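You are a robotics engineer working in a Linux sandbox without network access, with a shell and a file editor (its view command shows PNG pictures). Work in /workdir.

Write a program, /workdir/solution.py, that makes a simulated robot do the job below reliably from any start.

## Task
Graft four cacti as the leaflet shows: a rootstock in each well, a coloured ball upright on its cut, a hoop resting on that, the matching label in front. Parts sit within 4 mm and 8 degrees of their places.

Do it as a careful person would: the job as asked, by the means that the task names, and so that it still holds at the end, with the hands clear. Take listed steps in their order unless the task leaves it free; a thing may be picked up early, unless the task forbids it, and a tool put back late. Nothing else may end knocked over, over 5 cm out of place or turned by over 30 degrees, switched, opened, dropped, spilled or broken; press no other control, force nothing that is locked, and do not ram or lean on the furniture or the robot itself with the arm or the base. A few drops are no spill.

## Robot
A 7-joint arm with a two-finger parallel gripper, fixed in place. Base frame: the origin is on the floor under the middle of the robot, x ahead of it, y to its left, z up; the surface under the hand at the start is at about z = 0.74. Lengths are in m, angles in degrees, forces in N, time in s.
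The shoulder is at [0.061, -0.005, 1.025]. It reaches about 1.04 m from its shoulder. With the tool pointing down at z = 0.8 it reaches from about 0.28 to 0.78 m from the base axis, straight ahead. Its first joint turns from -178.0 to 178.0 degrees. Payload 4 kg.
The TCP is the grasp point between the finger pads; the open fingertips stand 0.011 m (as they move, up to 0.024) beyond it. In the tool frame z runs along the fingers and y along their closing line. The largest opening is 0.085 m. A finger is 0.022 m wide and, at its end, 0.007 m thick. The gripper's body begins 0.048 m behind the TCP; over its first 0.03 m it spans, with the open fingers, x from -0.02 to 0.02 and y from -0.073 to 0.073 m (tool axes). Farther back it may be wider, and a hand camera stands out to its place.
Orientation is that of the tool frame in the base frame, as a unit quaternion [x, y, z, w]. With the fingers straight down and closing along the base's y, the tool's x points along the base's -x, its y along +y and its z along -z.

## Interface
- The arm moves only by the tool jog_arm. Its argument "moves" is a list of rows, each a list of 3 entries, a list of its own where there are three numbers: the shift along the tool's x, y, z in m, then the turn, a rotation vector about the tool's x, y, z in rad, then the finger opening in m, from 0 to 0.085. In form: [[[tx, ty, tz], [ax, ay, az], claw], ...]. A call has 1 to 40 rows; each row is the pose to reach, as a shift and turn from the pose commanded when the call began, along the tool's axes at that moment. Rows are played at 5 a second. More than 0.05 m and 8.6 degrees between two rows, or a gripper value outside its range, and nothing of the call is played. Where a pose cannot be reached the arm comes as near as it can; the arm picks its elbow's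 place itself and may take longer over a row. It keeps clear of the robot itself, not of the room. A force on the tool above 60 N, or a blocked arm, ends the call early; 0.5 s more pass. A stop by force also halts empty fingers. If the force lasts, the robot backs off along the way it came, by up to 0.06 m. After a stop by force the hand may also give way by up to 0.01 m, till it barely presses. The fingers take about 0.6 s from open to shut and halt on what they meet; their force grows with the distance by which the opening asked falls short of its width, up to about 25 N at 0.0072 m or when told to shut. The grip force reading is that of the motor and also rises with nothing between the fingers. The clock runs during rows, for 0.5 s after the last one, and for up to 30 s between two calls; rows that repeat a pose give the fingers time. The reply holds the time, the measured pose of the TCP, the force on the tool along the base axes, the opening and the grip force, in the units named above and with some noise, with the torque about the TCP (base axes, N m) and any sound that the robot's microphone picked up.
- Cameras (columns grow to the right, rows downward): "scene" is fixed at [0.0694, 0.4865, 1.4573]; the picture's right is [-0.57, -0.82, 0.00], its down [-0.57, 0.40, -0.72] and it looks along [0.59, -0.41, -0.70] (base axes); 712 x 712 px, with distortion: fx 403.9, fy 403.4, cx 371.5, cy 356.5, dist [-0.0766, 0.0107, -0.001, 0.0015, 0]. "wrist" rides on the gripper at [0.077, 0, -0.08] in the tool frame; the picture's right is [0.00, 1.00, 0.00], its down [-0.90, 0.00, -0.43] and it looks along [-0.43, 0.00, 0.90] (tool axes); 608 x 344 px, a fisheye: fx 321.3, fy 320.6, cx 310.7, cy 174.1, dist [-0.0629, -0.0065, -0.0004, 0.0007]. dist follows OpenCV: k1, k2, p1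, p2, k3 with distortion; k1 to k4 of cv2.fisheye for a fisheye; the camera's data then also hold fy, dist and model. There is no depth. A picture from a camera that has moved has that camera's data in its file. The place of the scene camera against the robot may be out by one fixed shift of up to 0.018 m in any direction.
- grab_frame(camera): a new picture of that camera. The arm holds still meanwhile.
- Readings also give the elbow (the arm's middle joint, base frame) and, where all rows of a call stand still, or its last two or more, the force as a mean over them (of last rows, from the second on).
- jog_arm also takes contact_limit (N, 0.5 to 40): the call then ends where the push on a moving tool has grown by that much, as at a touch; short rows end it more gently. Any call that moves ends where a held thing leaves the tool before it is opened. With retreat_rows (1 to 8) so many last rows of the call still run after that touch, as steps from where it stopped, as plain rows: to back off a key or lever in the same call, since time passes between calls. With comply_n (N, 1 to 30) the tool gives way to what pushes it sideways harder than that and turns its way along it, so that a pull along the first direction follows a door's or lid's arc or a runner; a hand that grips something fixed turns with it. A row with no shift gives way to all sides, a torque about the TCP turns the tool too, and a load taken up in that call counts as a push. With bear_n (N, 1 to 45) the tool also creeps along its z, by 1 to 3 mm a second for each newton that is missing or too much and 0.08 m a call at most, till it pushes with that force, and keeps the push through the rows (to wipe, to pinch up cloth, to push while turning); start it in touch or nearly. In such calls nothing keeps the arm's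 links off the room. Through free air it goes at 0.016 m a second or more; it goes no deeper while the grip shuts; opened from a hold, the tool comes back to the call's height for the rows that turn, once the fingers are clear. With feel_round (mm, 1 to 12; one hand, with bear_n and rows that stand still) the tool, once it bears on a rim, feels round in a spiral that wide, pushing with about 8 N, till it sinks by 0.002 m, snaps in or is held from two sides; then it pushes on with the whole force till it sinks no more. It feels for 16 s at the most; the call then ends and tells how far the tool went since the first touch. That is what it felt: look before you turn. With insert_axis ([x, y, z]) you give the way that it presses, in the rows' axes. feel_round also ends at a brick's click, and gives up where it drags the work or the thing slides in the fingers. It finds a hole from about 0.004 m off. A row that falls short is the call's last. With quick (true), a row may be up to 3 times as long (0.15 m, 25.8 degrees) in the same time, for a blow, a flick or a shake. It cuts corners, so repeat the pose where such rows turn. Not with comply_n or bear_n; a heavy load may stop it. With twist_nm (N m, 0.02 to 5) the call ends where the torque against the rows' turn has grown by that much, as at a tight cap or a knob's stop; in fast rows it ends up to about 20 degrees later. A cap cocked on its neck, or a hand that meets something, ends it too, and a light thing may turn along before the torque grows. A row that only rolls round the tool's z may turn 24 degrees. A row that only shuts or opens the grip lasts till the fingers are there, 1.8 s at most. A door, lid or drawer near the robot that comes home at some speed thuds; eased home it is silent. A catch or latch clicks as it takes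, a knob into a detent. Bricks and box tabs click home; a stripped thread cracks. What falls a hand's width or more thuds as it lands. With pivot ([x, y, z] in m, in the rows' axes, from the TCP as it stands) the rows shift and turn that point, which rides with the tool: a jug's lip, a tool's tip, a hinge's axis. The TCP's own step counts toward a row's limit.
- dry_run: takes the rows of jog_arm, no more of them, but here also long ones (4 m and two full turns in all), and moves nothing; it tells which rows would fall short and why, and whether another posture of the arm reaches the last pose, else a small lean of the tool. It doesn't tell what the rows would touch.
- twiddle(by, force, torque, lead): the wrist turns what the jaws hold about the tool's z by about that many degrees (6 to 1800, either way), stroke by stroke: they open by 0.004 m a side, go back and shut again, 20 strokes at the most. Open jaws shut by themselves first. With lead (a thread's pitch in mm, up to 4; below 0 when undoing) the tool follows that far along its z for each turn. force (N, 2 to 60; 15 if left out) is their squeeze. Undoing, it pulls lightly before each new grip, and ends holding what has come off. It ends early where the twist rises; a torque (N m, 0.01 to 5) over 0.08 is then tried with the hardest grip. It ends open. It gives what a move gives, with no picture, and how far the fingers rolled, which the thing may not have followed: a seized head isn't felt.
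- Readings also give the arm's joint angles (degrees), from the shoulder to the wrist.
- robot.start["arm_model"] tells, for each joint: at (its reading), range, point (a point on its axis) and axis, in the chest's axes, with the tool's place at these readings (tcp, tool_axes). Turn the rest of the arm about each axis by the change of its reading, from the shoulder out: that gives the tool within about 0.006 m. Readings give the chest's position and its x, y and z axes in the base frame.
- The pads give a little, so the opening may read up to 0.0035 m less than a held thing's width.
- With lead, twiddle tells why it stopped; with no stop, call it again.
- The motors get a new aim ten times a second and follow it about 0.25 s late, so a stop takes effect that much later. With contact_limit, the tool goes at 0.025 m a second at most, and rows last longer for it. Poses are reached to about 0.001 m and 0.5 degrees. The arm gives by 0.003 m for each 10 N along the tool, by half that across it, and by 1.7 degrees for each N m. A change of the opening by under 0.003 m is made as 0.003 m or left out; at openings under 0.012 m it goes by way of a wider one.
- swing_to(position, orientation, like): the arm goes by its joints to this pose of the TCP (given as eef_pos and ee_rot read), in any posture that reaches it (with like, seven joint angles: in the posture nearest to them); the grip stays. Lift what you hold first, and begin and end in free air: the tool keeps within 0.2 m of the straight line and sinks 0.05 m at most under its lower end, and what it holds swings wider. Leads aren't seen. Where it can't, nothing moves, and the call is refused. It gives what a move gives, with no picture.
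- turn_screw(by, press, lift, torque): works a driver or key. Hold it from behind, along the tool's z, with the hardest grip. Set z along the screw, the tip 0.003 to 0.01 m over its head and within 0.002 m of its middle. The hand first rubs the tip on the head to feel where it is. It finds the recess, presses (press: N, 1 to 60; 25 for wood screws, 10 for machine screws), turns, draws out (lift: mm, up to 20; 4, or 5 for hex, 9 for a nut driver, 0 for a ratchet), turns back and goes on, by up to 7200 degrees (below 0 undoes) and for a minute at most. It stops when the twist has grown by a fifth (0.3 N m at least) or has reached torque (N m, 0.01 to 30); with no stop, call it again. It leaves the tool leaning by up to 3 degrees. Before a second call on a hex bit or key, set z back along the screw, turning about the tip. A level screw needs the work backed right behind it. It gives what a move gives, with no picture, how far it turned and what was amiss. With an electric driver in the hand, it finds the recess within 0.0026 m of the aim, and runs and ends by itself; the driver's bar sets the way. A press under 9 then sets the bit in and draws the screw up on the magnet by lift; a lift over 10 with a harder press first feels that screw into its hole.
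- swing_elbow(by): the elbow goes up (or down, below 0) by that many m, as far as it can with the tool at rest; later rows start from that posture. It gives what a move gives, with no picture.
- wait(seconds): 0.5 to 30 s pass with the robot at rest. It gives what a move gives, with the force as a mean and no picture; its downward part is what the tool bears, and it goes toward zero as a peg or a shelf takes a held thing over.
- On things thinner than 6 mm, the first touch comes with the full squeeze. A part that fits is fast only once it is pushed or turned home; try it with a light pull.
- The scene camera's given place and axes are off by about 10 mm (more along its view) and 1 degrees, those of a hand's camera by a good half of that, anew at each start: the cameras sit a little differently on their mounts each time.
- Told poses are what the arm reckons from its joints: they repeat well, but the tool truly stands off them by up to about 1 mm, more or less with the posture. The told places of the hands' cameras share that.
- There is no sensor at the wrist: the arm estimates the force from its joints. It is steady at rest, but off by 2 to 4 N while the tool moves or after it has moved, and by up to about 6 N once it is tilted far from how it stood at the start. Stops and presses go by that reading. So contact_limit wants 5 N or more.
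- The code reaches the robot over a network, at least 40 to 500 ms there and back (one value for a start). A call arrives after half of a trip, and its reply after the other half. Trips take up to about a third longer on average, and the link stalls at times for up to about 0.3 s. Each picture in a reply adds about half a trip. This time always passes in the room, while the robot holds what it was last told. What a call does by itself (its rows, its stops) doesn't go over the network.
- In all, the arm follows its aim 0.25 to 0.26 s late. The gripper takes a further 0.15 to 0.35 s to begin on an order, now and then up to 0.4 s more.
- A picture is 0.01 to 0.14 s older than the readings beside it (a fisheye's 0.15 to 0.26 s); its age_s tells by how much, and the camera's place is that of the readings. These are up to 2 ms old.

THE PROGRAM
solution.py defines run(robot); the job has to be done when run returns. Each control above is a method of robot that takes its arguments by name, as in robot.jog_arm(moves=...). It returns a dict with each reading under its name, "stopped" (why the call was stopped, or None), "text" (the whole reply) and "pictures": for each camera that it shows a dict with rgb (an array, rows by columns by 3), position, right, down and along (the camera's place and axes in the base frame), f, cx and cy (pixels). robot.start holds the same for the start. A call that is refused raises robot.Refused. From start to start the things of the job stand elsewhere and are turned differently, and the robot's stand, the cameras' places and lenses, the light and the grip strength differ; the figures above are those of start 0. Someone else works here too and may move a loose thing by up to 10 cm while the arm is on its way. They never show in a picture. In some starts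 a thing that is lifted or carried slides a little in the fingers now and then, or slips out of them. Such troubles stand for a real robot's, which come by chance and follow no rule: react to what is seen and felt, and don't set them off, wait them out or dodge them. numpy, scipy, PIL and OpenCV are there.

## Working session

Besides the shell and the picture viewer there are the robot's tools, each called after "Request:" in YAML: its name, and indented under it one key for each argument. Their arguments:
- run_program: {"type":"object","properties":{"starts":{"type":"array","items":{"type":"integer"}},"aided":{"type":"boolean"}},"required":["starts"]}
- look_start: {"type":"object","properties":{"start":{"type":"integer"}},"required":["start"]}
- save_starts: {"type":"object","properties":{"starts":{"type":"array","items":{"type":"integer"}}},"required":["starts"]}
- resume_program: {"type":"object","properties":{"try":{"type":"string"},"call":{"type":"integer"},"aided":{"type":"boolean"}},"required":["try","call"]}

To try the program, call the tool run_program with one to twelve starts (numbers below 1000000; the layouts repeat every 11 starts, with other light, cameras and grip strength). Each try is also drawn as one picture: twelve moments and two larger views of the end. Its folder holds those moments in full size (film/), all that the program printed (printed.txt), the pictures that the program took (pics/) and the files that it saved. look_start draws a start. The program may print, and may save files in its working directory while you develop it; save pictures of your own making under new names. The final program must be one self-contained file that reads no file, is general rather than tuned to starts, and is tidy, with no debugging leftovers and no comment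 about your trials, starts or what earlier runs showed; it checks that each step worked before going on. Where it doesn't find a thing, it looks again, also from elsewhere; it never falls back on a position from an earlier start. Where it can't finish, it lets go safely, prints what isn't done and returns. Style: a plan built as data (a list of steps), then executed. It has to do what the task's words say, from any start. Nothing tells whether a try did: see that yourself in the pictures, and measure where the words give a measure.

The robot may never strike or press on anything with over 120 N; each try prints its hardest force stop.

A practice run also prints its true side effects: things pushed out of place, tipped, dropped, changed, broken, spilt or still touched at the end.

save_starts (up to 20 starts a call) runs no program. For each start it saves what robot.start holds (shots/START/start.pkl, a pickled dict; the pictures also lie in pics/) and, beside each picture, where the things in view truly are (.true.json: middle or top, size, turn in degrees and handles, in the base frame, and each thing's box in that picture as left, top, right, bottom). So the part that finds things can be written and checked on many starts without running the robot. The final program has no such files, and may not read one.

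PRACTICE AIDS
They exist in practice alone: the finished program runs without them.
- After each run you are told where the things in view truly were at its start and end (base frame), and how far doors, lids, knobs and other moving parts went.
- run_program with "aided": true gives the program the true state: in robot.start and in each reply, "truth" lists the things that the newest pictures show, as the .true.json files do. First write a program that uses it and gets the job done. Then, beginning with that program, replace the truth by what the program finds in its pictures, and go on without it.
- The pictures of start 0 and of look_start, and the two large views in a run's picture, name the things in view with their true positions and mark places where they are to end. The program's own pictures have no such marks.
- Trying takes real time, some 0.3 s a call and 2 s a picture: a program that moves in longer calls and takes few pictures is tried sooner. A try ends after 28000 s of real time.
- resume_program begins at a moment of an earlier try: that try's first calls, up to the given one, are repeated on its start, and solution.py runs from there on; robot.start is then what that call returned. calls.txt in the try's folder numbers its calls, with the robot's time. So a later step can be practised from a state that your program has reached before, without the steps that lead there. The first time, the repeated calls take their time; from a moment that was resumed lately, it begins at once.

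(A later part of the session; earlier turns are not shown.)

```bash
cd /workdir && sed -n 520,1080p solution.py
```

```text
    way = np.append(0, np.cumsum(np.linalg.norm(np.diff(flat[ring], axis=0), axis=1)))
    points, onward = (np.stack([np.interp((np.arange(count) + ahead) / count * way[-1], way, along)
                                for along in solid[ring].T], -1) for ahead in (0.5, 0.55))
    pixels = view.project(frame.world(points))
    normals = unit(view.project(frame.world(onward)) - pixels)[:, ::-1] * [1, -1]
    return points, normals * np.sign(np.sum(normals * (pixels - pixels.mean(0))))


def edge_offsets(view, paint, pixels, normals, reach):
    """How far along each normal the paint ends, and whether it was seen to end there."""
    away = paint.tint - GROUND.tint
    strength = np.float32(np.clip(((view.tint - GROUND.tint) / away).real, -0.5, 1))
    offsets = np.arange(-2 * round(reach) - 6, 2 * round(reach) + 7) / 2
    lines = pixels[:, None] + offsets[:, None] * normals[:, None]
    fall = -np.gradient(cv2.GaussianBlur(sample(strength, lines), (13, 1), 1.6), axis=1)
    inside = sample(cv2.dilate(view.painted(paint), np.ones((3, 3))), lines - 2 * normals[:, None])
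    score = fall * inside * view.sees(lines) * np.exp(-0.5 * (offsets / (reach + 1)) ** 2)
    rows, best = np.arange(len(pixels)), 3 + score[:, 3:-3].argmax(1)
    fine = peak_offset(*(fall[rows, best + k] for k in (-1, 0, 1)))
    return offsets[best] + fine / 2, score[rows, best] > 0.03


def fit_outline(views, part, start, freedom, others=()):
    """Move a part till its outline, where no others hide it, lies on the edges of its paint.

    `freedom` tells how far it may be off along and about each of its own axes.
    Returns its frame, and how much of its visible outline lies on an edge: as a share and in points.
    """
    free = np.append(np.diag(freedom)[np.nonzero(freedom)], [np.zeros(6)], 0)
    steps = np.zeros(len(free))  # the last one lets all edges lie a little further in or out
    for search in np.minimum([0.010, 0.007, 0.004, 0.002, 0.002], max(freedom[:3])):
        frame, targets, exposed = start.nudged(steps @ free), [], 0
        for view, solid in product(views, part.shape.coloured):
            points, normals = silhouette(view, frame, solid)
            pixels = view.project(frame.world(points))
            scale = view.focal[0] / np.linalg.norm(frame.place - view.place)
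            offsets, found = edge_offsets(view, part.paint, pixels, normals, search * scale)
            beside = frame.world(points) + 0.0005 * normals @ view.axes[:, :2].T
            visible = view.sees(pixels) & ~view.hidden(beside, [Thing(part, frame), *others])
            found, exposed = found & visible, exposed + visible.sum()
            edges = pixels + offsets[:, None] * normals
            targets.append((view, points[found], normals[found], edges[found], 0.5 + 0.0003 * scale))

        def misses(v):
            moved = start.nudged(v @ free)
            return np.concatenate([
                (np.sum((view.project(moved.world(points)) - edges) * normals, 1) + 0.15 * v[-1]) / blur
                for view, points, normals, edges, blur in targets])

        def damped(v):
            miss, knee = misses(v), search / 0.002
            return np.append(v, knee * np.sign(miss) * np.sqrt(np.log1p((miss / knee) ** 2)))

        steps = least_squares(damped, steps, max_nfev=20, ftol=1e-4).x
    matched = np.sum(abs(misses(steps)) < 1.5)
    return start.nudged(steps @ free), matched / max(exposed, 30), matched


def best_frame(scores, places, turns, play, sway):
    """The frame that scores best within about `play` and `sway` of the given places and turns."""
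    dice, count = np.random.default_rng(0), len(ALL_TURNS)
    for kept, spread in ((200, 1.0), (100, 0.7), (50, 0.5), (20, 0.3), (10, 0.2)):
        best = np.resize(np.argsort(scores(places, turns))[-kept:], count)
        shifts, sways = dice.normal(0, spread, (2, count, 3))
        places = places[best] + play * shifts
        turns = turns[best] * Rotation.from_rotvec(sway * sways, degrees=True)
    best = scores(places, turns).argmax()
    return Frame(places[best], turns[best].as_matrix())


def rough_frame(views, probes, around, others):
    """The frame near `around` that puts most of the probes, (paint, points) each, on their paint."""
    cell, sides = 0.003, np.array([64, 64, 60])
    corner = at_height(around - cell * sides / 2, TABLE + 0.001)
    grid = corner + cell * np.moveaxis(np.indices(sides), 0, -1)
    volumes = [np.zeros(sides) for _ in probes]
    for view in views:
        trust = 0.25 + 0.75 * view.hits(view.clear_of(others), grid)
        for volume, (paint, _) in zip(volumes, probes):
            volume += trust * view.hits(view.painted(paint), grid) / len(views)
    volumes = [volume ** 3 for volume in volumes]

    def scores(places, turns):
        return sum(ndimage.map_coordinates(
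            volume, ((places - corner)[..., None] + turns.as_matrix() @ points.T).swapaxes(0, 1) / cell,
            order=1, mode="grid-constant").mean(1) for volume, (_, points) in zip(volumes, probes))

    thickest = np.argsort(ndimage.gaussian_filter(volumes[0], 1.5), axis=None)[-200:]
    anchors = np.resize(grid.reshape(-1, 3)[thickest], (len(ALL_TURNS), 3))
    return best_frame(scores, anchors - ALL_TURNS.apply(probes[0][1].mean(0)), ALL_TURNS, 0.005, 12)


def align_legs(views, hoops, legs, span, bands=((-1,), (1,))):
    """Of several frames of a hoop, the one in which a span of the legs lies on the sharpest edges.

    Edges are sought in each of the bands, which are given in radii across a leg.
    """
    points = np.array([[x, 0, -z] for x in legs for z in np.linspace(*span, 50)])
    lines = np.array([hoop.world(points) for hoop in hoops])
    scores = np.where(lines[..., 2].min(1) > TABLE, 0.0, -np.inf)
    for view in views:
        light = blurred(np.log(view.rgb + 20), 0.7)
        aside = LEG_RADIUS * unit(np.cross(lines - view.place, lines[:, 1:2] - lines[:, :1]))
        middle = view.project(lines)
        radius = view.project(lines + aside) - middle
        clear = (view.sees(middle) & ~view.hidden(lines[:, ::5], ()).repeat(5, 1)
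                 & ~view.hits(cv2.dilate(view.painted(BLUE), np.ones((5, 5))), lines))

        def edge(across):
            before, after = (sample(light, middle + across * radius + side * unit(radius))
                             for side in (-0.7, 0.7))
            return np.linalg.norm(cv2.blur(after - before, (5, 1)), axis=-1) * clear

        for band in bands:
            strength = np.sqrt(np.mean([edge(across) for across in band], 0))
            scores += np.log(strength.reshape(len(hoops), len(legs), -1).mean(-1) + 0.01).sum(1)
    return hoops[scores.argmax()]


def align_ball(views, middle, crests, spines):
    """The frame at a ball's middle that puts its ribs on light stripes and its spines on pale dots."""
    stripes, dots = [], []
    for view in views:
        mm = 0.001 * view.focal[0] / np.linalg.norm(view.place - middle)
        light = np.log(view.rgb.mean(-1) + 10)
        stripes.append(np.clip(blurred(light, 0.6 * mm) - blurred(light, 2 * mm), -0.1, 0.1))
        pale = blurred((view.rgb.min(-1) + 10) / (view.rgb.max(-1) + 10), max(0.55 * mm, 0.7))
        xx, yy, xy = (cv2.Sobel(pale, -1, *order) for order in ((2, 0), (0, 2), (1, 1)))
        dots.append(cv2.dilate(-xx - yy - np.hypot(xx - yy, 2 * xy), np.ones((3, 3))).clip(0) - 0.045)

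    def total(images, points, places, turns):
        offsets = points @ turns.as_matrix().swapaxes(1, 2)
        return sum(np.sum(sample(image, view.project(places[:, None] + offsets))
                          * np.clip(2.5 * unit(offsets) @ unit(view.place - middle) - 0.75, 0, 1), 1)
                   for view, image in zip(views, images))

    grooves = crests @ turn("z", 22.5) * [0.84, 0.84, 1]
    ribs = best_frame(lambda *frames: total(stripes, crests, *frames) - total(stripes, grooves, *frames),
                      np.tile(middle, (len(ALL_TURNS), 1)), ALL_TURNS, 0.0002, 12)
    return best_frame(partial(total, dots, spines), np.tile(ribs.place, (2, 1)),
                      Rotation.from_matrix([ribs.axes, ribs.axes @ turn("x", 180)]), 0.0005, 2.5)


# ---------------------------------------------------------------- the arm

FINGER_HALF = 0.011
WIDE_OPEN = 0.085
CAMERA = np.array([0.077, 0.0, -0.08])


def fingertip(opening):
    """How far the fingers reach beyond the TCP."""
    return np.interp(opening, [0.013, 0.03, 0.05, 0.07, 0.085],
                     [0.0244, 0.0237, 0.0213, 0.0163, 0.0111])


def pad_point(width, tilt, depth):
    """The tool point amid the pads that lies `depth` above their lowest corner."""
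    sin, cos = abs(np.sin(np.radians(tilt))) + 1e-9, np.cos(np.radians(tilt))
    inward = min(depth / sin / 2, FINGER_HALF)
    return np.array([np.sign(tilt) * (FINGER_HALF - inward), 0,
                     fingertip(width) - (depth - inward * sin) / cos])


class Hand:
    """The hand, with the room that its fingers need to open by `gap` on either side of a width."""

    def __init__(self, width, gap):
        inner, outer, tip = width / 2 + 0.002, width / 2 + gap, fingertip(width)
        finger = (-FINGER_HALF, FINGER_HALF)
        boxes = [(0.004, finger, (inner, outer + 0.008), (tip - 0.003, tip)),
                 (0.004, finger, (inner, outer + 0.012), (tip - 0.036, tip - 0.006)),
                 (0.006, (-0.014, 0.014), (inner, outer + 0.030), (tip - 0.060, tip - 0.036)),
                 (0.008, (-0.022, 0.022), (-0.008, 0.075), (-0.080, -0.046)),
                 (0.012, (-0.043, 0.043), (-0.008, 0.045), (-0.200, -0.080)),
                 (0.010, (-0.066, -0.043), (-0.008, 0.024), (-0.126, -0.078)),
                 (0.010, (0.060, 0.104), (-0.008, 0.022), (-0.124, -0.074)),
                 (0.012, (0.043, 0.092), (-0.008, 0.049), (-0.184, -0.144))]
        half = [box(*(np.linspace(low, high, 2 + int((high - low) / spacing)) for low, high in sides))
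                for spacing, *sides in boxes]
        self.shape = Shape(plain=[points * [1, side, 1] for points in half for side in (-1, 1)])


@lru_cache(maxsize=256)
def hand_body(width, gap=0.0):
    """The hand in the tool frame."""
    return Thing(Hand(width, gap), Frame.upright(0, 0))


class Arm:
    """Moves the hand through poses, and keeps track of its pose and of what it holds."""

    def __init__(self, robot):
        self.robot = robot
        self.reading = robot.start
        self.opening = min(float(robot.start["opening"]), WIDE_OPEN)
        self.load, self.fell_short = None, False
        model = robot.start["arm_model"]
        joints = np.array([*model["point"], model["tcp"]]) + robot.start["chest position"]
        self.shoulder = at_height(joints[0], joints[1][2])
        self.upper_arm, self.forearm, self.hand_length = np.linalg.norm(
            np.diff(joints[1::2], axis=0), axis=1)
        self.adopt_measured()

    @property
    def hand(self):
        """The tool frame as measured."""
        axes = Rotation.from_quat(self.reading["ee_rot"]).as_matrix()
        return Frame(np.array(self.reading["eef_pos"], float), axes)

    @property
    def is_cramped(self):
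        """Has the arm got into a posture from which it can't follow the planned ways?"""
        _, lean, swivel, _, roll, bend, _ = self.reading["joint angles"]
        return self.fell_short or min(lean, bend) < 0 or max(abs(swivel), abs(roll)) > 100

    def adopt_measured(self):
        self.aim, pose = self.hand, Pose.of(self.hand)
        turns = round((self.reading["joint angles"][6] + 180 - self.twist(pose)) / 360)
        self.pose = replace(pose, heading=pose.heading + 360 * turns)

    def wrist(self, pose):
        """The wrist as seen from the shoulder, with x along the forearm while the elbow is up."""
        place = pose.place - self.hand_length * pose.axes[:, 2] - self.shoulder
        stretch = np.linalg.norm(place)
        cosine = (stretch ** 2 + self.forearm ** 2 - self.upper_arm ** 2) / (2 * stretch * self.forearm)
        dip = np.arccos(np.clip(cosine, -1, 1)) - np.arcsin(place[2] / stretch)
        return Frame(place, turn("z", azimuth(place)) @ turn("y", np.degrees(dip)))

    def twist(self, pose):
        """The angle of the last joint, counted from half a turn before its middle."""
        wrist, (_, closing, along) = self.wrist(pose), pose.axes.T
        forearm, plain = wrist.axes[:, 0], pose.heading - azimuth(wrist.place)
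        return plain + wrapped(azimuth([np.cross(forearm, along) @ closing, -forearm @ closing]) - plain)

    def reaches(self, pose):
        """Can the arm take the pose with the elbow ahead of the shoulder and the wrist bent down?"""
        wrist = self.wrist(pose)
        onward, _, upward = pose.axes[:, 2] @ wrist.axes
        elbow = wrist.world([-self.forearm, 0, 0])
        return (0.29 < np.linalg.norm(wrist.place) < self.upper_arm + self.forearm - 0.014
                and elbow @ unit(at_height(wrist.place, 0)) > 0.03 and upward < -0.15 and onward > -0.28)

    def wound(self, pose, near, beyond=0):
        """The same pose with the heading nearest `near` that the last joint can turn to.

        By swinging out its elbow the arm gets a little `beyond` that joint's stops.
        """
        twist = self.twist(pose)
        twists = [t for t in (twist + 5) % 360 + np.array([-365, -5, 355])
                  if -5 - beyond <= t <= 355 + beyond]
        return replace(pose, heading=min((pose.heading + t - twist for t in twists),
                                         key=lambda heading: abs(heading - near)))

    def swing(self, pose):
        """Go to a pose in free air with the elbow up, from any posture."""
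        twist = self.twist(self.wound(pose, 0))
        like = [azimuth(pose.place - self.shoulder), 30, 0, 80, 0, 70, np.clip(twist, 10, 350) - 180]
        with suppress(self.robot.Refused):
            self.reading = self.robot.swing_to(
                position=pose.place.tolist(), like=[float(angle) for angle in like],
                orientation=Rotation.from_matrix(pose.axes).as_quat().tolist())
        self.fell_short = False
        self.adopt_measured()
        self.move(pose, beyond=0)

    def path(self, here, goals, speed, beyond=25):
        """Frames five to the second along straight, eased legs through the goals, and the last pose."""
        frames = []
        for goal in goals:
            goal = self.wound(goal, here.heading, beyond)
            shift, spin = goal.place - here.place, goal.heading - here.heading
            lean = goal.leaning - here.leaning
            steps = max(np.linalg.norm(shift) / (0.2 * speed), np.linalg.norm([*lean, spin]) / 7.5)
            paces = np.ones(int(np.ceil(steps + 1e-9)))
            if speed > 0.05 and len(paces) > 1:
                paces = np.concatenate([[0.35], paces, [0.35]])
            for s in np.cumsum(paces) / paces.sum():
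                upright = Pose(here.place + s * shift, here.heading + s * spin)
                frames.append(Frame(upright.place, rotation(here.leaning + s * lean) @ upright.axes))
            here = goal
        return frames + frames[-1:], here

    def play(self, goals, speed, beyond=25, **options):
        """Go through the goals; returns why the arm stopped early, or None."""
        frames, last = self.path(self.pose, goals, speed, beyond)
        for first in range(0, len(frames), 40):
            batch = frames[first:first + 40]
            rows = [[row.place.tolist(), np.radians(row.turning).tolist(), self.opening]
                    for row in (frame.within(self.aim) for frame in batch)]
            try:
                self.reading, self.aim = self.robot.jog_arm(moves=rows, **options), batch[-1]
            except self.robot.Refused as refusal:
                self.adopt_measured()
                raise Trouble(f"a move was refused ({refusal})") from refusal
            stopped, miss = self.reading["stopped"], self.hand.within(self.aim)
            if self.load and ("left the tool" in (stopped or "")
                              or self.reading["opening"] < self.opening + 0.001):
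                self.load = None
                self.adopt_measured()
                raise Trouble("it slipped out of the fingers")
            if stopped:
                self.adopt_measured()
                return stopped
            if np.linalg.norm(miss.place) > 0.008 or np.linalg.norm(miss.turning) > 2.5:
                self.fell_short = True
                self.adopt_measured()
                raise OutOfReach("a pose is out of reach")
        self.pose = last
        return None

    def move(self, *goals, speed=0.2, beyond=25):
        """Move through free air, and keep the elbow from sinking to one side."""
        stopped = self.play(goals, speed, beyond)
        if stopped:
            raise Trouble(f"the arm was held up ({stopped})")
        if speed > 0.05 and abs(self.reading["joint angles"][2]) > 38:
            with suppress(self.robot.Refused):
                self.reading = self.robot.swing_elbow(by=0.3)
        miss = self.hand.within(self.aim)
        self.aim = self.aim.nudged(0.5 * np.append(miss.place, miss.turning))

    def feel_to(self, goal, speed=0.025, force=6.0):
        """Move gently; tells whether the hand met something on its way."""
        stopped = self.play([goal], speed, contact_limit=force)
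        held_back = np.linalg.norm(self.hand.place - goal.place) > 0.0025
        if held_back:
            self.adopt_measured()
        return bool(stopped or held_back)

    def set_fingers(self, opening):
        """Open or shut the fingers; returns the opening that they come to."""
        self.opening = float(np.clip(opening, 0, WIDE_OPEN))
        self.play([self.pose] * 4, 0.05)
        return self.reading["opening"]


# ---------------------------------------------------------------- the bench

TRAVEL_HEIGHTS = (0.94, 0.92, 0.90)
APPROACH = (0.0, 0.025, 0.05)  # heights above a pose at which the hand needs room to come down to it
OVERLAP = 0.002  # shapes that overlap by more than this can't pass each other

# Hand poses in the block's frame, as x, y, z, heading and tilt.
HOME = (-0.02, 0.0, 1.0, 20, 0)
CALIBRATION_LOOKS = [(0.0, 0.0, 0.87, 15, 5), (-0.02, 0.0, 0.88, 90, 0),
                     (-0.04, 0.0, 0.87, 180, 0), (-0.02, 0.02, 0.89, 270, 10),
                     (-0.02, 0.0, 0.93, 120, -15), (-0.02, -0.02, 0.93, 10, 20)]


class Bench:
    """The robot, and what it knows about its camera and the things on the table."""

    def __init__(self, robot):
        self.robot = robot
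        self.arm = Arm(robot)
        self.mount, self.balance = np.zeros(6), np.ones(3)
        self.boards = {}
        self.seated = {}
        self.loose = []
        self.failed_grips = []

    @property
    def block(self):
        return self.boards[BLOCK]

    @property
    def fixtures(self):
        return [Thing(board, frame) for board, frame in self.boards.items()]

    @property
    def parts(self):
        return [*self.seated.values(), *self.loose]

    def forget(self, *things):
        self.seated = {step: thing for step, thing in self.seated.items() if thing not in things}
        self.loose = [thing for thing in self.loose if thing not in things]

    def without(self, *things, instead=()):
        """The bench as it would be without the things, and with others instead."""
        bench = copy(self)
        bench.forget(*things)
        bench.loose += instead
        return bench

    def pose(self, x, y, z, heading, tilt, board=BLOCK):
        return Pose(self.boards[board].world([x, y, z]), self.boards[board].yaw + heading, tilt)

    def picture(self, camera="wrist"):
        return self.robot.grab_frame(camera=camera)["pictures"][camera]

    def look(self):
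        return View(self.picture(), self.mount, self.balance, self.fixtures)

    def looks(self, poses, beyond=25):
        """Views from each of the poses that the arm can reach."""
        for pose in filter(self.arm.reaches, poses):
            self.travel(pose, WIDE_OPEN, beyond)
            yield self.look()

    def block_sightings(self):
        """Pictures that may show the block, the handiest first."""
        yield self.picture("scene")
        yield self.picture()
        for bearing in (-15, -55, 25, -90, 60):
            self.arm.swing(Pose(turn("z", bearing) @ [0.5, 0, 1.05], bearing + 20, 10))
            yield self.picture()

    def find_block(self):
        """Find the block, and calibrate the hand camera on it."""
        self.mount, self.balance = np.zeros(6), np.ones(3)
        for picture in self.block_sightings():
            self.boards[BLOCK] = spot_block(View(picture))
            if self.block and self.arm.reaches(self.pose(*HOME)):
                self.arm.swing(self.pose(*HOME))
                views = [self.look()]
                rough = spot_block(views[0])
                self.boards[BLOCK] = rough and refine_board(views[0], BLOCK, rough, 0.015, 6)
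                if self.block:
                    break
        else:
            raise Trouble("the block is not found")
        for station in CALIBRATION_LOOKS:
            if self.arm.reaches(self.pose(*station)):
                self.arm.move(self.pose(*station), beyond=0)
                views.append(self.look())
        self.mount, self.boards[BLOCK] = calibrate(views, self.block)
        self.balance = white_balance(views, self.block)

    def rooms(self, bodies, lift=0.0):
        """How near the bodies, once lifted, come to the table and to each thing on it."""
        return np.min([[min(body.points[:, 2].min() - TABLE, Shape.NEAR),
                        *(thing.gap(body) for thing in self.fixtures + self.parts)]
                       for body in (body.shifted(lift * UP) for body in bodies)], 0)

    def overhang(self, body, work):
        """How far a body reaches behind the block and the work, where the leaflet may lean."""
        x, _, z = self.block.local(body.points).T
        foot = max(0.10, self.block.local(work)[0] + 0.03)
        return max(np.max(x - foot - 0.55 * (z - TABLE)), 0.0)

    def cost(self, pose, *bodies):
        """How cramped and awkward a pose is for the tool's bodies; infinite if they can't come down."""
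        above = pose.raised_to(max(pose.place[2] + 0.06, TRAVEL_HEIGHTS[-1]))
        if not (self.arm.reaches(pose) and self.arm.reaches(above)):
            return np.inf
        bodies, rooms = [body.carried_by(pose.frame) for body in bodies], Shape.NEAR
        for height in APPROACH:
            rooms = np.minimum(rooms, self.rooms(bodies, height))
            if rooms.min() < -OVERLAP:
                return np.inf
        cramped = np.interp(rooms, [-OVERLAP, 0.001, 0.004, Shape.NEAR], [0.04, 0.007, 0.003, 0]).sum()
        awkward = 2e-6 * pose.tilt ** 2 + 1e-5 * abs(self.arm.twist(pose) % 360 - 90)
        return cramped + awkward + 0.2 * max(self.overhang(body, pose.place) for body in bodies)

    def vantage(self, target, camera):
        """A pose that puts the camera at a place with the target in its view, or None."""
        def suits(pose):
            x, y, z = (target - camera) @ pose.axes
            return (5 < azimuth([z, -x]) < 33 and abs(azimuth([z, y])) < 32 and self.arm.reaches(pose)
                    and 10 < self.arm.twist(pose) % 360 < 340
                    and not self.overhang(hand_body(WIDE_OPEN).carried_by(pose.frame), target))

        poses = (Pose.bringing(CAMERA, camera, self.block.yaw + heading, tilt)
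                 for heading in (60, 30, 90, 0, 120, -30, 150, 180, -60, 210)
                 for tilt in (10, 0, 20, -10, 30, 40))
        return next(filter(suits, poses), None)

    def looks_round(self, target):
        """Views of a place from above and from four sides, as far as the arm reaches."""
        outward = turn("z", azimuth(target))
        ring = np.array([[-0.12, -0.12, 0], [-0.12, 0.12, 0], [0, 0, 0], [0.09, 0.09, 0], [0.09, -0.09, 0]])
        for back in (0.0, -0.05, 0.05, -0.1, 0.1, 0.15, 0.2, 0.25):
            cameras = at_height(target, 1.02) + (ring - [back, 0, 0]) @ outward.T
            poses = [pose for camera in cameras if (pose := self.vantage(target, camera))]
            if len(poses) >= 4:
                return list(self.looks(poses, beyond=0))
        return []

    def looks_close(self, target):
        """Views of a place from four sides, from as near as there is room."""
        poses, hand = [], hand_body(WIDE_OPEN, 0.008)
        for heading in azimuth(target) + np.array([30, 120, 210, 300]):
            rising = [Pose(target + z * UP, heading) for z in (0.04, 0.06, 0.09, 0.13)]
            poses += [pose for pose in rising if self.cost(pose.shifted(-0.008 * UP), hand) < np.inf][:1]
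        return list(self.looks(poses, beyond=0))

    def above(self, pose):
        """The pose, raised till the hand is clear of all that stands on the table."""
        raised = [pose.raised_to(max(z, pose.place[2])) for z in TRAVEL_HEIGHTS]
        return next(filter(self.arm.reaches, raised), raised[-1])

    def travel(self, goal, opening, beyond=0):
        """Take the empty hand up, across and down to a pose."""
        arm = self.arm
        if arm.pose.place[2] < self.above(arm.pose).place[2] - 0.002:
            with suppress(OutOfReach):
                arm.move(self.above(arm.pose))
        if arm.is_cramped:
            arm.swing(self.pose(*HOME))
        arm.opening = opening
        arm.move(self.above(goal), goal, beyond=beyond)

    def carry(self, goal, corners):
        """Take the held part round corners (x, y in the block's frame) to a pose, as low as is safe."""
        arm, load = self.arm, self.arm.load

        def room(hand):
            sagging = load.body.carried_by(hand).shifted(-load.part.slide * UP)
            return self.rooms([load.hand.carried_by(hand), sagging]).min()

        def way(lift, attitudes):
            first = arm.pose.shifted(lift * UP)
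            last = goal.raised_to(max(goal.place[2], first.place[2]))
            turns = [Pose.bringing(load.held.place, self.block.world([*corner, 0]), pose.heading, pose.tilt)
                     for corner, pose in zip(corners, np.repeat(attitudes, len(corners) // 2))]
            return [first, *(pose.raised_to(first.place[2]) for pose in turns),
                    *(pose.raised_to(last.place[2]) for pose in turns[-1:]), last]

        def all_along(poses, holds):
            return all(map(holds, arm.path(poses[0], poses[1:], 0.05)[0]))

        attitudes = [arm.pose, goal]
        if not all_along(way(load.part.hover, attitudes), arm.reaches):
            attitudes = [replace(pose, tilt=0) for pose in attitudes]
        enough = min(0.003, room(goal.frame) - 0.002)
        for lift in load.part.hover + np.arange(0, 0.2, 0.006):
            poses = way(lift, attitudes)
            if all_along(poses, lambda hand: room(hand) > enough):
                break
        arm.move(poses[0], speed=0.05)
        arm.move(*poses[1:], goal, speed=0.12)


# ---------------------------------------------------------------- the parts

LANE = -0.145  # parts travel along this line, over the bare table in front of the boards
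SQUARE = 0.05  # fingers that close along a part's length by less than this can bring it upright
FULL_DEPTH = 0.011
LEVELS = np.array([TABLE, RACK.top, BLOCK.top])
LEVEL_SHIFTS = (0.02, 0.02, 0, 0, 0, 0)
SEATED = (0.003, 0.003, 0.001, 0, 0, 0)
ANY_WAY = (0.01, 0.01, 0.01, 15, 15, 15)


@dataclass(frozen=True)
class Grip:
    """The pose in which a part is taken, its frame in the hand, and the points of both that meet.

    The part is `width` wide there, and the fingers reach `depth` below that point.
    """
    part: object
    pose: Pose
    held: Frame
    point: np.ndarray
    tool_point: np.ndarray
    width: float
    depth: float

    @property
    def grazing(self):
```

```bash
cd /workdir && sed -n 1080,1560p solution.py
```

```text
    def grazing(self):
        return self.depth < 0.003

    @property
    def opening(self):
        return min(self.width + 2 * self.part.gap, WIDE_OPEN)

    @property
    def hand(self):
        return hand_body(self.width, (self.opening - self.width) / 2)

    @property
    def body(self):
        return Thing(self.part, self.held)

    @property
    def is_square(self):
        return abs(self.held.axes[1, 2]) < SQUARE

    @property
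    def doubt(self):
        """The cost of a grip that is shallow, at a poor point, or awkward to bring upright."""
        return (1.1 * max(FULL_DEPTH - 0.002 - self.depth, 0) + self.part.doubt(self.point)
                + 2e-6 * self.is_square * self.upright_tilt ** 2)

    def likeness(self, other):
        """0 for a grip of another kind, 1 for one of the same kind, and 3 if it is all but the same."""
        if other.part != self.part or abs(other.width - self.width) > 0.001:
            return 0
        change = other.pose.frame.within(self.pose.frame)
        return 1 + 2 * (np.linalg.norm(change.place) < 0.012 and np.linalg.norm(change.turning) < 20)

    def setting(self, seat, heading, tilt):
        """The pose that puts the part's foot where it is when it stands at `seat`."""
        foot = -self.part.foot * UP
        return Pose.bringing(self.held.world(foot), seat.world(foot), heading, tilt)

    @property
    def upright_tilt(self):
        """The hand's tilt at which the part is upright."""
        x, _, z = self.held.axes[:, 2]
        return azimuth([-z, -x])

    def standing(self, seat, spin):
        """The pose that stands the part at `seat`, turned by `spin`."""
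        yaw = Pose(np.zeros(3), 0, self.upright_tilt).frame.carrying(self.held).yaw
        return self.setting(seat, seat.yaw + spin - yaw, self.upright_tilt)

    def laying(self, place, direction):
        """The pose that lays the part on the table at `place`, with its top towards `direction`."""
        side = np.sign(self.upright_tilt - self.pose.tilt)
        tilt = self.upright_tilt - side * self.part.lying_lean
        return self.resting(place, Pose(place, direction + 90 - 90 * side, tilt))

    def resting(self, place, pose):
        """The pose, shifted till the part rests on the table at `place`."""
        lying = pose.frame.carrying(self.held)
        lowest = lying.world(self.part.shape.points)[:, 2].min()
        return pose.shifted(place - at_height(lying.world(self.part.middle), lowest))


@dataclass(frozen=True)
class Part:
    """A kind of part, drawn with z up about the point where it is gripped.

    That point is `foot` above its lower end and, when seated, `height` above the board, into
    which the part then reaches by `depth`. It may sag by `slide` in the fingers, which open by
    `gap` on either side of it and are shut by `squeeze` beyond its width.
    """
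    colour: str = ""

    most_lean = 8

    def __str__(self):
        return f"{self.colour} {type(self).__name__.lower()}".strip()

    @property
    def paint(self):
        return COLOURS[self.colour]

    @property
    def probes(self):
        return [(self.paint, np.concatenate([filling(solid) for solid in self.shape.coloured]))]

    @property
    def middle(self):
        return (self.shape.low + self.shape.high) / 2

    @property
    def hover(self):
        return self.depth + self.slide + 0.004

    def seat(self, board, frame, index):
        return frame.nudged([0, board.row[index], board.top + self.height, 0, 0, 0])

    def shows(self, view, frame):
        """The share of the part's core that has its colour in the picture, or 0 if another prevails."""
        points = filling(self.shape.coloured[0]) if self.colour else self.probes[0][1]
        core = frame.world(0.7 * points + 0.3 * points.mean(0))
        own, *rivals = (view.hits(view.painted(paint), core).mean()
                        for paint in (self.probes[0][0], *(COLOURS.values() if self.colour else ())))
        return own * (own >= max(rivals, default=0))

    def fit(self, views, guess, freedom, others=()):
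        """The part's frame from its outline, or None if that is not seen near the guess."""
        frame, support, _ = fit_outline(views, self, guess, freedom, others)
        return frame if support > self.least_support else None

    def glimpsed(self, views, frame):
        return any(self.shows(view, frame) >= 0.2 for view in views)

    def sits(self, views, seat, slack, others=()):
        """The part's frame if the views show it at its seat, and else None."""
        frame = self.glimpsed(views, seat) and self.fit(views, seat, SEATED, others)
        return frame if frame and np.linalg.norm(frame.place - seat.place) < self.play + slack else None

    def spot(self, view, block, others):
        """The frames of such parts that the view shows standing on the table, the clearest first."""
        return []

    def make_out(self, views, around, others):
        """The frame of a part that is somewhere near `around` in any attitude, or None."""
        rough = rough_frame(views, self.probes, around, others)
        seats = [self.seat(board.kind, board.frame, index)
                 for board in views[0].boards for index in range(len(ORDER))]
        guesses = [*(rough.nudged([0, 0, 0, 0, 0, spin]) for spin in (0, 60, 120)),
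                   *(seat for seat in seats if apart(seat.place, rough.place) < 0.025)]
        fits = [fit_outline(views, self, guess, ANY_WAY, others) for guess in guesses]
        return self.fit(views, max(fits, key=lambda fit: fit[2])[0], ANY_WAY, others)

    def scrutinise(self, bench, views, frame):
        """The frame of a part that has been made out, after a closer look if that is needed."""
        return frame

    def confirm(self, view, thing):
        """The thing's frame if a closer view still shows it, and else None."""
        return thing.frame

    def can_stand(self, grip):
        """Can the part be stood up from this grip?"""
        return grip.is_square

    def doubt(self, point):
        """The cost of gripping the part at this point."""
        return 0.0

    def grip(self, frame, point, tool_point, width, heading, tilt, depth=FULL_DEPTH):
        pose = Pose.bringing(tool_point, frame.world(point), heading, tilt)
        return Grip(self, pose, frame.within(pose.frame), point, tool_point, width, depth)

    def fallen_grips(self, frame):
        """Grips on the part's handles: the points and widths that suit a direction of closing."""
        headings = azimuth(frame.axes[:, 2]) + np.arange(0, 360, 30)
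        return [grip for heading in headings
                for handle in self.handles(abs(turn("z", heading)[:, 1] @ frame.axes))
                for tilt in range(-55, 56, 5) for grip in self.holds(frame, *handle, heading, tilt)]

    def corners(self, start, end):
        """The way between two frames, all given in the block's frame."""
        return [(min(x, LANE), y) for x, y, _ in (start.place, end.place)]


class Plant(Part):
    """A round part that stands free on the table."""
    spins = range(0, 360, 15)

    def spot(self, view, block, others):
        paint, points = self.probes[0]
        z, found = TABLE + self.foot, []
        for place in patches(view, view.painted(paint) * view.clear_of(others),
                             z + points[:, 2].mean(), (0.02, 0.02), block):
            frame, support, _ = fit_outline([view], self, Frame.upright(*place[:2], 0, z), LEVEL_SHIFTS)
            if support > self.least_support + 0.15 and self.shows(view, frame) > 0.4:
                found.append((support, frame))
        return [frame for _, frame in sorted(found, key=lambda pair: -pair[0])]

    def confirm(self, view, thing):
        frame = (thing.stands and self.fit([view], thing.frame, LEVEL_SHIFTS)) or thing.frame
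        unmoved = apart(frame.place, thing.frame.place) < 0.008
        return frame if unmoved and self.shows(view, frame) > 0.45 else None

    def standing_grips(self, frame):
        return [self.grip(frame, np.zeros(3), pad_point(self.width, tilt, self.slide), self.width,
                          heading, tilt)
                for heading, tilt in product(range(0, 360, 10), self.tilts)]

    def holds(self, frame, point, width, heading, tilt):
        yield self.grip(frame, point, [0, 0, fingertip(width) - 0.6 * self.slide], width, heading, tilt)

    def put_in(self, bench, board, index):
        """Lower the held part on to its seat."""
        arm = bench.arm
        frame = refine_board(bench.look(), board, bench.boards[board], least=3) or bench.boards[board]
        goal = arm.load.setting(self.seat(board, frame, index), arm.pose.heading, arm.pose.tilt)
        arm.move(goal.shifted(self.hover * UP), speed=0.04)
        met = (arm.feel_to(goal.shifted(self.slide * UP), 0.015)
               or arm.feel_to(goal.shifted(-0.007 * UP), 0.005, 5))
        if not met or arm.hand.place[2] > goal.place[2] + self.slide:
            raise Trouble("it does not come to rest on its seat")


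class Rootstock(Plant):
    CACTUS = lathe((0.0, 0.017), (0.045, 0.017), sides=12)
    shape = Shape((lathe((-0.045, 0.0198), (0.0, 0.0247)), lathe((-0.003, 0.0247), (0.0, 0.0247))),
                  (CACTUS,))
    paint, least_support = CLAY, 0.35
    probes = [(GREEN, filling(CACTUS * [0.6, 0.6, 0.7] + 0.005 * UP)),
              (CLAY, lathe(*((z, 0.023 + 0.1 * z) for z in (-0.04, -0.027, -0.014, -0.002)), sides=12))]
    foot, height, depth, play, lying_lean = 0.045, 0.019, 0.026, 0.004, 84
    width, slide, gap, squeeze = 0.050, 0.016, 0.008, 0.006
    tilts = (0, 10, 20, 26, 32, 40, -10, -20, -26, -32, -40)

    def handles(self, closing):
        return [(np.zeros(3), self.width)] if closing[2] < SQUARE else []

    def corners(self, start, end):
        return [start.place[:2], end.place[:2]]


class Ball(Plant):
    CRESTS = lathe(*(0.015 * turn("z", angle)[:2, 0] for angle in range(30, 151, 20)), sides=8)
    SPINES = lathe((-0.0052, 0.0153), (0.0, 0.0163), (0.0052, 0.0153), (0.0102, 0.0122), sides=8)
    shape = Shape((lathe((-0.011, 0.0100), (-0.006, 0.0135), (-0.002, 0.0147), (0.002, 0.0151),
                         (0.006, 0.0145), (0.011, 0.0118), (0.015, 0.0065)),))
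    least_support, most_lean = 0.55, 25
    foot, height, depth, play, lying_lean = 0.011, 0.075, 0.0, 0.003, 88
    width, slide, gap, squeeze = 0.030, 0.009, 0.007, 0.005
    tilts = (0, 10, 20, 30, -10, -20, -30)

    def handles(self, closing):
        return [(np.zeros(3), self.width if closing[2] < 0.75 else 0.028)]

    def scrutinise(self, bench, views, frame):
        """Only its spines tell which way up a ball is: the top has one more ring of them."""
        middle = frame.world(self.middle)
        aligned = align_ball(bench.looks_close(middle) or views, middle, self.CRESTS, self.SPINES)
        return aligned.nudged([*-self.middle, 0, 0, 0])


class Peg(Part):
    """A part that stands only in the holes of a board."""
    SEARCH = [(0, 0), *sorted(product(range(-3, 4), range(-2, 3)), key=np.linalg.norm)[:23]]
    spins = (0, 180)
    squeeze = 0.014

    def holds(self, frame, point, width, heading, tilt):
        """Grips that reach down towards the ground; only their corners get the fingers close to it."""
        heights = frame.world(point)[2] - LEVELS
        for depth in set(np.minimum(0.8 * heights[heights > 0], FULL_DEPTH)):
            grip = self.grip(frame, point, pad_point(width, tilt, depth), width, heading, tilt, depth)
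            if abs(tilt) >= 15 or not grip.grazing:
                yield grip

    def flattened(self, frame, face, height, within):
        """The frame, made level if the part all but lies on that face, that high above the ground."""
        normal = frame.axes @ face
        slope = np.degrees(np.cross(normal, UP)) * np.sign(normal[2])
        for level in LEVELS + height:
            if abs(frame.place[2] - level) < 0.003 and np.linalg.norm(slope) < within:
                return Frame(at_height(frame.place, level), rotation(slope) @ frame.axes)
        return frame

    def settle(self, bench, board):
        """With the held part's foot on the board, learn how far it has sagged in the fingers."""
        arm = bench.arm
        frame = arm.hand.carrying(arm.load.held)
        frame = replace(frame, place=at_height(frame.place, board.top + self.foot))
        arm.load = replace(arm.load, held=frame.within(arm.hand))

    def put_in(self, bench, board, index):
        """Feel the held part into its holes."""
        arm = bench.arm
        for attempt, steps in enumerate(self.SEARCH):
            view = bench.look()
            seen = self.remeasure(view, arm.hand, arm.load)
            arm.load = replace(arm.load, held=seen.within(arm.hand))
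            frame = refine_board(view, board, bench.boards[board]) or bench.boards[board]
            askew = wrapped(2 * (seen.yaw - frame.yaw)) / 2
            heading, tilt = arm.pose.heading - askew * (abs(askew) > 1), arm.load.upright_tilt
            seat = self.seat(board, frame, index).nudged([*0.003 * np.array(steps), 0, 0, 0, 0])
            goal = arm.load.setting(seat, heading, tilt)
            above = goal.shifted((self.depth + 0.005 if attempt else self.hover) * UP)
            arm.move(above.raised_to(max(above.place[2], arm.pose.place[2])), above, speed=0.04)
            if not arm.feel_to(goal.shifted((self.depth - 0.007) * UP), 0.006):
                break
            arm.move(above, speed=0.04)
            if attempt == 0:
                beside = above.shifted(frame.axes @ self.bare_wood(board))
                arm.move(beside, speed=0.04)
                if arm.feel_to(beside.shifted(-(self.slide + 0.012) * UP), 0.006):
                    self.settle(bench, board)
                arm.move(arm.pose.raised_to(above.place[2]), above, speed=0.04)
        else:
            raise Trouble("it does not find its holes")
        met = arm.feel_to(goal.shifted(0.004 * UP), 0.01)
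        if not met and self.press:
            arm.feel_to(goal.shifted(-self.press * UP), 0.004, 5)


class Hoop(Peg):
    shape = Shape((rounded(box((-0.0439, 0.0439), (-0.006, 0.006), (-0.0062, 0.004)), 0.0019),),
                  (lathe((-0.013, 0.011), (-0.007, 0.011), sides=12),
                   *(lathe((-0.130, LEG_RADIUS), (0.0, LEG_RADIUS), sides=6) + [x, 0, 0]
                     for x in LEGS)))
    paint, least_support = BLUE, 0.45
    foot, height, depth, play, lying_lean = 0.130, 0.104, 0.026, 0.010, 90
    width, slide, gap, press = 0.016, 0.022, 0.009, 0.004

    def rolled(self, frame, rolls):
        return [frame.nudged([0, aside, 0, roll, 0, 0]) for roll in rolls for aside in (-0.0005, 0, 0.0005)]

    def make_out(self, views, around, others):
        """The bar is fitted by its outline, and the legs are then sought all round it."""
        frame = rough_frame(views, self.probes, around, others)
        all_round = np.arange(0, 360, 0.7)
        for rolls in ([0], [0], [0], all_round, all_round, np.arange(-5, 5, 0.2)):
            frame, support, _ = fit_outline(views, self, frame, (0.01, 0.01, 0.01, 0, 15, 15), others)
            frame = align_legs(views, self.rolled(frame, rolls), LEGS, (0.014, 0.095),
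                               bands=[np.linspace(-1, 1, 5)])
            if abs(frame.axes[2, 0]) < 0.05 and min(abs(frame.place[2] - self.foot - LEVELS)) < 0.003:
                frame = Frame(frame.place, turn("z", frame.yaw))
        return self.flattened(frame, [0, 1, 0], 0.011, 4.5) if support > self.least_support else None

    def confirm(self, view, thing):
        """The open fingers only just span a fallen hoop's legs, so these are measured once more."""
        if thing.stands:
            return thing.frame
        hoops = [thing.frame.nudged([x, y, 0, 0, spin, 0], -0.06 * UP) for spin in range(-2, 3)
                 for x, y in product(np.linspace(-0.004, 0.004, 33), np.linspace(-0.003, 0.003, 7))]
        aside = thing.frame.local(align_legs([view], hoops, LEGS, (0.02, 0.10)).world(-0.06 * UP))[0]
        return thing.frame.nudged([aside, 0, 0, 0, 0, 0])

    def can_stand(self, grip):
        """Held by its legs, a hoop shifts in the fingers, so the camera has to see its bar."""
        by_legs = grip.point[2] < -0.01
        return grip.width == self.width or (by_legs and grip.is_square and grip.upright_tilt < 0)

    def doubt(self, point):
        x, _, z = point
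        return 0.01 * (x != 0) + 6 * (z + 0.058) ** 2

    def remeasure(self, view, hand, grip):
        """Between the pads a hoop can roll about its bar, or swing about the place of a leg grip."""
        frame = hand.carrying(grip.held)
        if grip.width == self.width:
            seen = self.fit([view], frame, (0.01, 0.01, 0, 0, 0, 5)) or frame
            rolls, legs = np.linspace(-7, 7, 71), [-LEG_X]
        else:
            rolling, pitching, _ = abs(grip.held.axes[1])
            seen = self.fit([view], frame, (0.01, 0.01, 0.005, 0, 5 * pitching, 5)) or frame
            _, y, z = seen.local(hand.world(grip.tool_point))
            legs_show = abs(seen.local(view.place)[1]) > 0.016
            rolls = rolling * azimuth([-z, y]) + legs_show * np.linspace(-3.6, 3.6, 37)
            legs = [x for x in LEGS if x != grip.point[0]]
        return align_legs([view], self.rolled(seen, rolls), legs, (0.014 - grip.point[2] / 2, 0.124))

    def bar_grip(self, frame, tilt):
        """The grip on the bar just in front of the pad."""
        lean = np.radians(tilt)
        ahead = 0.012 + 0.012 * np.tan(lean) + FINGER_HALF / np.cos(lean)
        return self.grip(frame, [-ahead, 0, 0], [0, 0, 0.007], self.width, frame.yaw, tilt)

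    def standing_grips(self, frame):
        return [self.bar_grip(frame, tilt) for tilt in range(10, 45, 3)]

    def handles(self, closing):
        """Both legs, one leg, or the bar beside the pad."""
        x, y, z = closing
        downs = (-0.035, -0.05, -0.065, -0.08, -0.095) if z < SQUARE else ()
        if x > 0.995:
            yield from (([0, 0, down], 2 * (LEG_X + LEG_RADIUS)) for down in downs)
        yield from (([leg, 0, down], 2 * LEG_RADIUS) for leg in LEGS for down in downs)
        if max(y, z) > 0.9:
            yield from (([side, 0, -0.0015], 0.015) for side in (-0.024, 0.024))

    def bare_wood(self, board):
        return [0, -0.04 if board is BLOCK else 0.01, 0]

    def settle(self, bench, board):
        """Let a hoop that is held by its bar level itself on its two feet, and grip it anew."""
        arm = bench.arm
        super().settle(bench, board)
        if arm.load.width == self.width:
            frame, tilt, arm.load = arm.hand.carrying(arm.load.held), arm.load.pose.tilt, None
            arm.set_fingers(0.026)
            seen = self.fit([bench.look()], frame, LEVEL_SHIFTS) or frame
            frame = Frame.upright(*frame.world([frame.local(seen.place)[0], 0, -self.foot])[:2],
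                                  frame.yaw, frame.place[2])
            grip = self.bar_grip(frame, tilt)
            arm.move(grip.pose, speed=0.01)
            close_on(bench, grip)

    def corners(self, start, end):
        """An upright hoop leaves and enters the row between the plants or beside the block."""
        if max(start.lean, end.lean) > self.most_lean:
            return super().corners(start, end)
        (x0, y0, _), (x1, y1, _) = start.place, end.place
        way, limit = np.sign(y1 - y0), BLOCK.half_length + 0.03
        out, back = np.clip([y0 + 0.04 * way, y1 - 0.04 * way], -limit, limit)
        return [(x0, out), (LANE, out), (LANE, back), (x1, back)] if (back - out) * way > 0.05 else []


class Label(Peg):
    shape = Shape((box((-0.001, 0.001), (-0.017, 0.017), (-0.012, 0.012)),
                   box((-0.001, 0.001), (-0.006, 0.006), (-0.051, -0.012))))
    least_support = 0.4
    foot, height, depth, play, lying_lean = 0.052, 0.032, 0.020, 0.004, 90
    slide, gap, press = 0.020, 0.0055, 0.0

    def seat(self, board, frame, index):
        return super().seat(board, frame, index).nudged([board.slot_x, 0, 0, 0, 0, 0])

    def make_out(self, views, around, others):
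        frame = super().make_out(views, around, others)
        return frame and self.flattened(frame, [1, 0, 0], 0.001, 8)

    def remeasure(self, view, hand, grip):
        """The camera sees a held label edge on, which tells nothing."""
        return hand.carrying(grip.held)

    def standing_grips(self, frame):
        """By its faces, with the hand leaning so that it fits between two hoops."""
        return [self.grip(frame, [0, 0.012, -0.008], [0, 0, fingertip(0)], 0.002, frame.yaw - 90, 19)]

    def handles(self, closing):
        """The head or the stake by its faces or its edges, or the whole by its ends."""
        x, y, z = closing
        if z < SQUARE:
            yield from (([0, 0, down], 0.002 if x > 0.8 else y * width)
                        for down, width in ((0.0, 0.034), (-0.035, 0.012)))
        if z > 0.97:
            yield [0, 0, -0.02], 0.063 * z

    def bare_wood(self, board):
        return [-0.008, 0, 0]


# ---------------------------------------------------------------- handling

# Places in the block's frame where a part may be set down on the table.
SPOTS = np.array([[-0.19, -0.2, TABLE], [-0.19, 0.0, TABLE], [-0.19, 0.2, TABLE],
                  [-0.08, 0.30, TABLE], [0.02, 0.28, TABLE]])
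RUN_UP = 0.003  # fingers that are to push a thing come down this far behind it
HANDY = 95  # a part is laid with its top turned this far from the direction away from the robot


@dataclass(frozen=True)
class Berth:
    """A pose in which the held part can be let go, on the table or at a (board, index)."""
    pose: Pose
    socket: tuple = ()


def seat_berths(bench, grip, sockets, spins):
    return [Berth(grip.standing(grip.part.seat(board, bench.boards[board], index), spin), (board, index))
            for board, index in sockets for spin in spins]


def store_berths(bench, grip):
    """Where a part can stand until it is needed: a plant on the table, the others in the rack."""
    part = grip.part
    if not part.can_stand(grip):
        return []
    if isinstance(part, Plant):
        return [Berth(grip.standing(bench.block.nudged([*spot + part.foot * UP, 0, 0, 0]), spin))
                for spot in SPOTS for spin in range(0, 360, 30)]
    seats = [part.seat(RACK, bench.boards[RACK], index) for index in range(len(RACK.row))]
    free = [(RACK, index) for index, seat in enumerate(seats)
            if all(np.linalg.norm(seat.place - thing.frame.place) > 0.015 for thing in bench.loose)]
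    return seat_berths(bench, grip, free, part.spins)


def lying_berths(bench, grip):
    """Where a fallen part can be laid so that it is handy to stand up."""
    return [Berth(grip.laying(place, azimuth(place) + HANDY))
            for place in bench.block.world(SPOTS) if grip.is_square]


def open_berths(bench, grip):
    """Where a part can be put down as it is, with room all round."""
    return [Berth(grip.resting(place, grip.pose)) for place in bench.block.world(SPOTS)]
```

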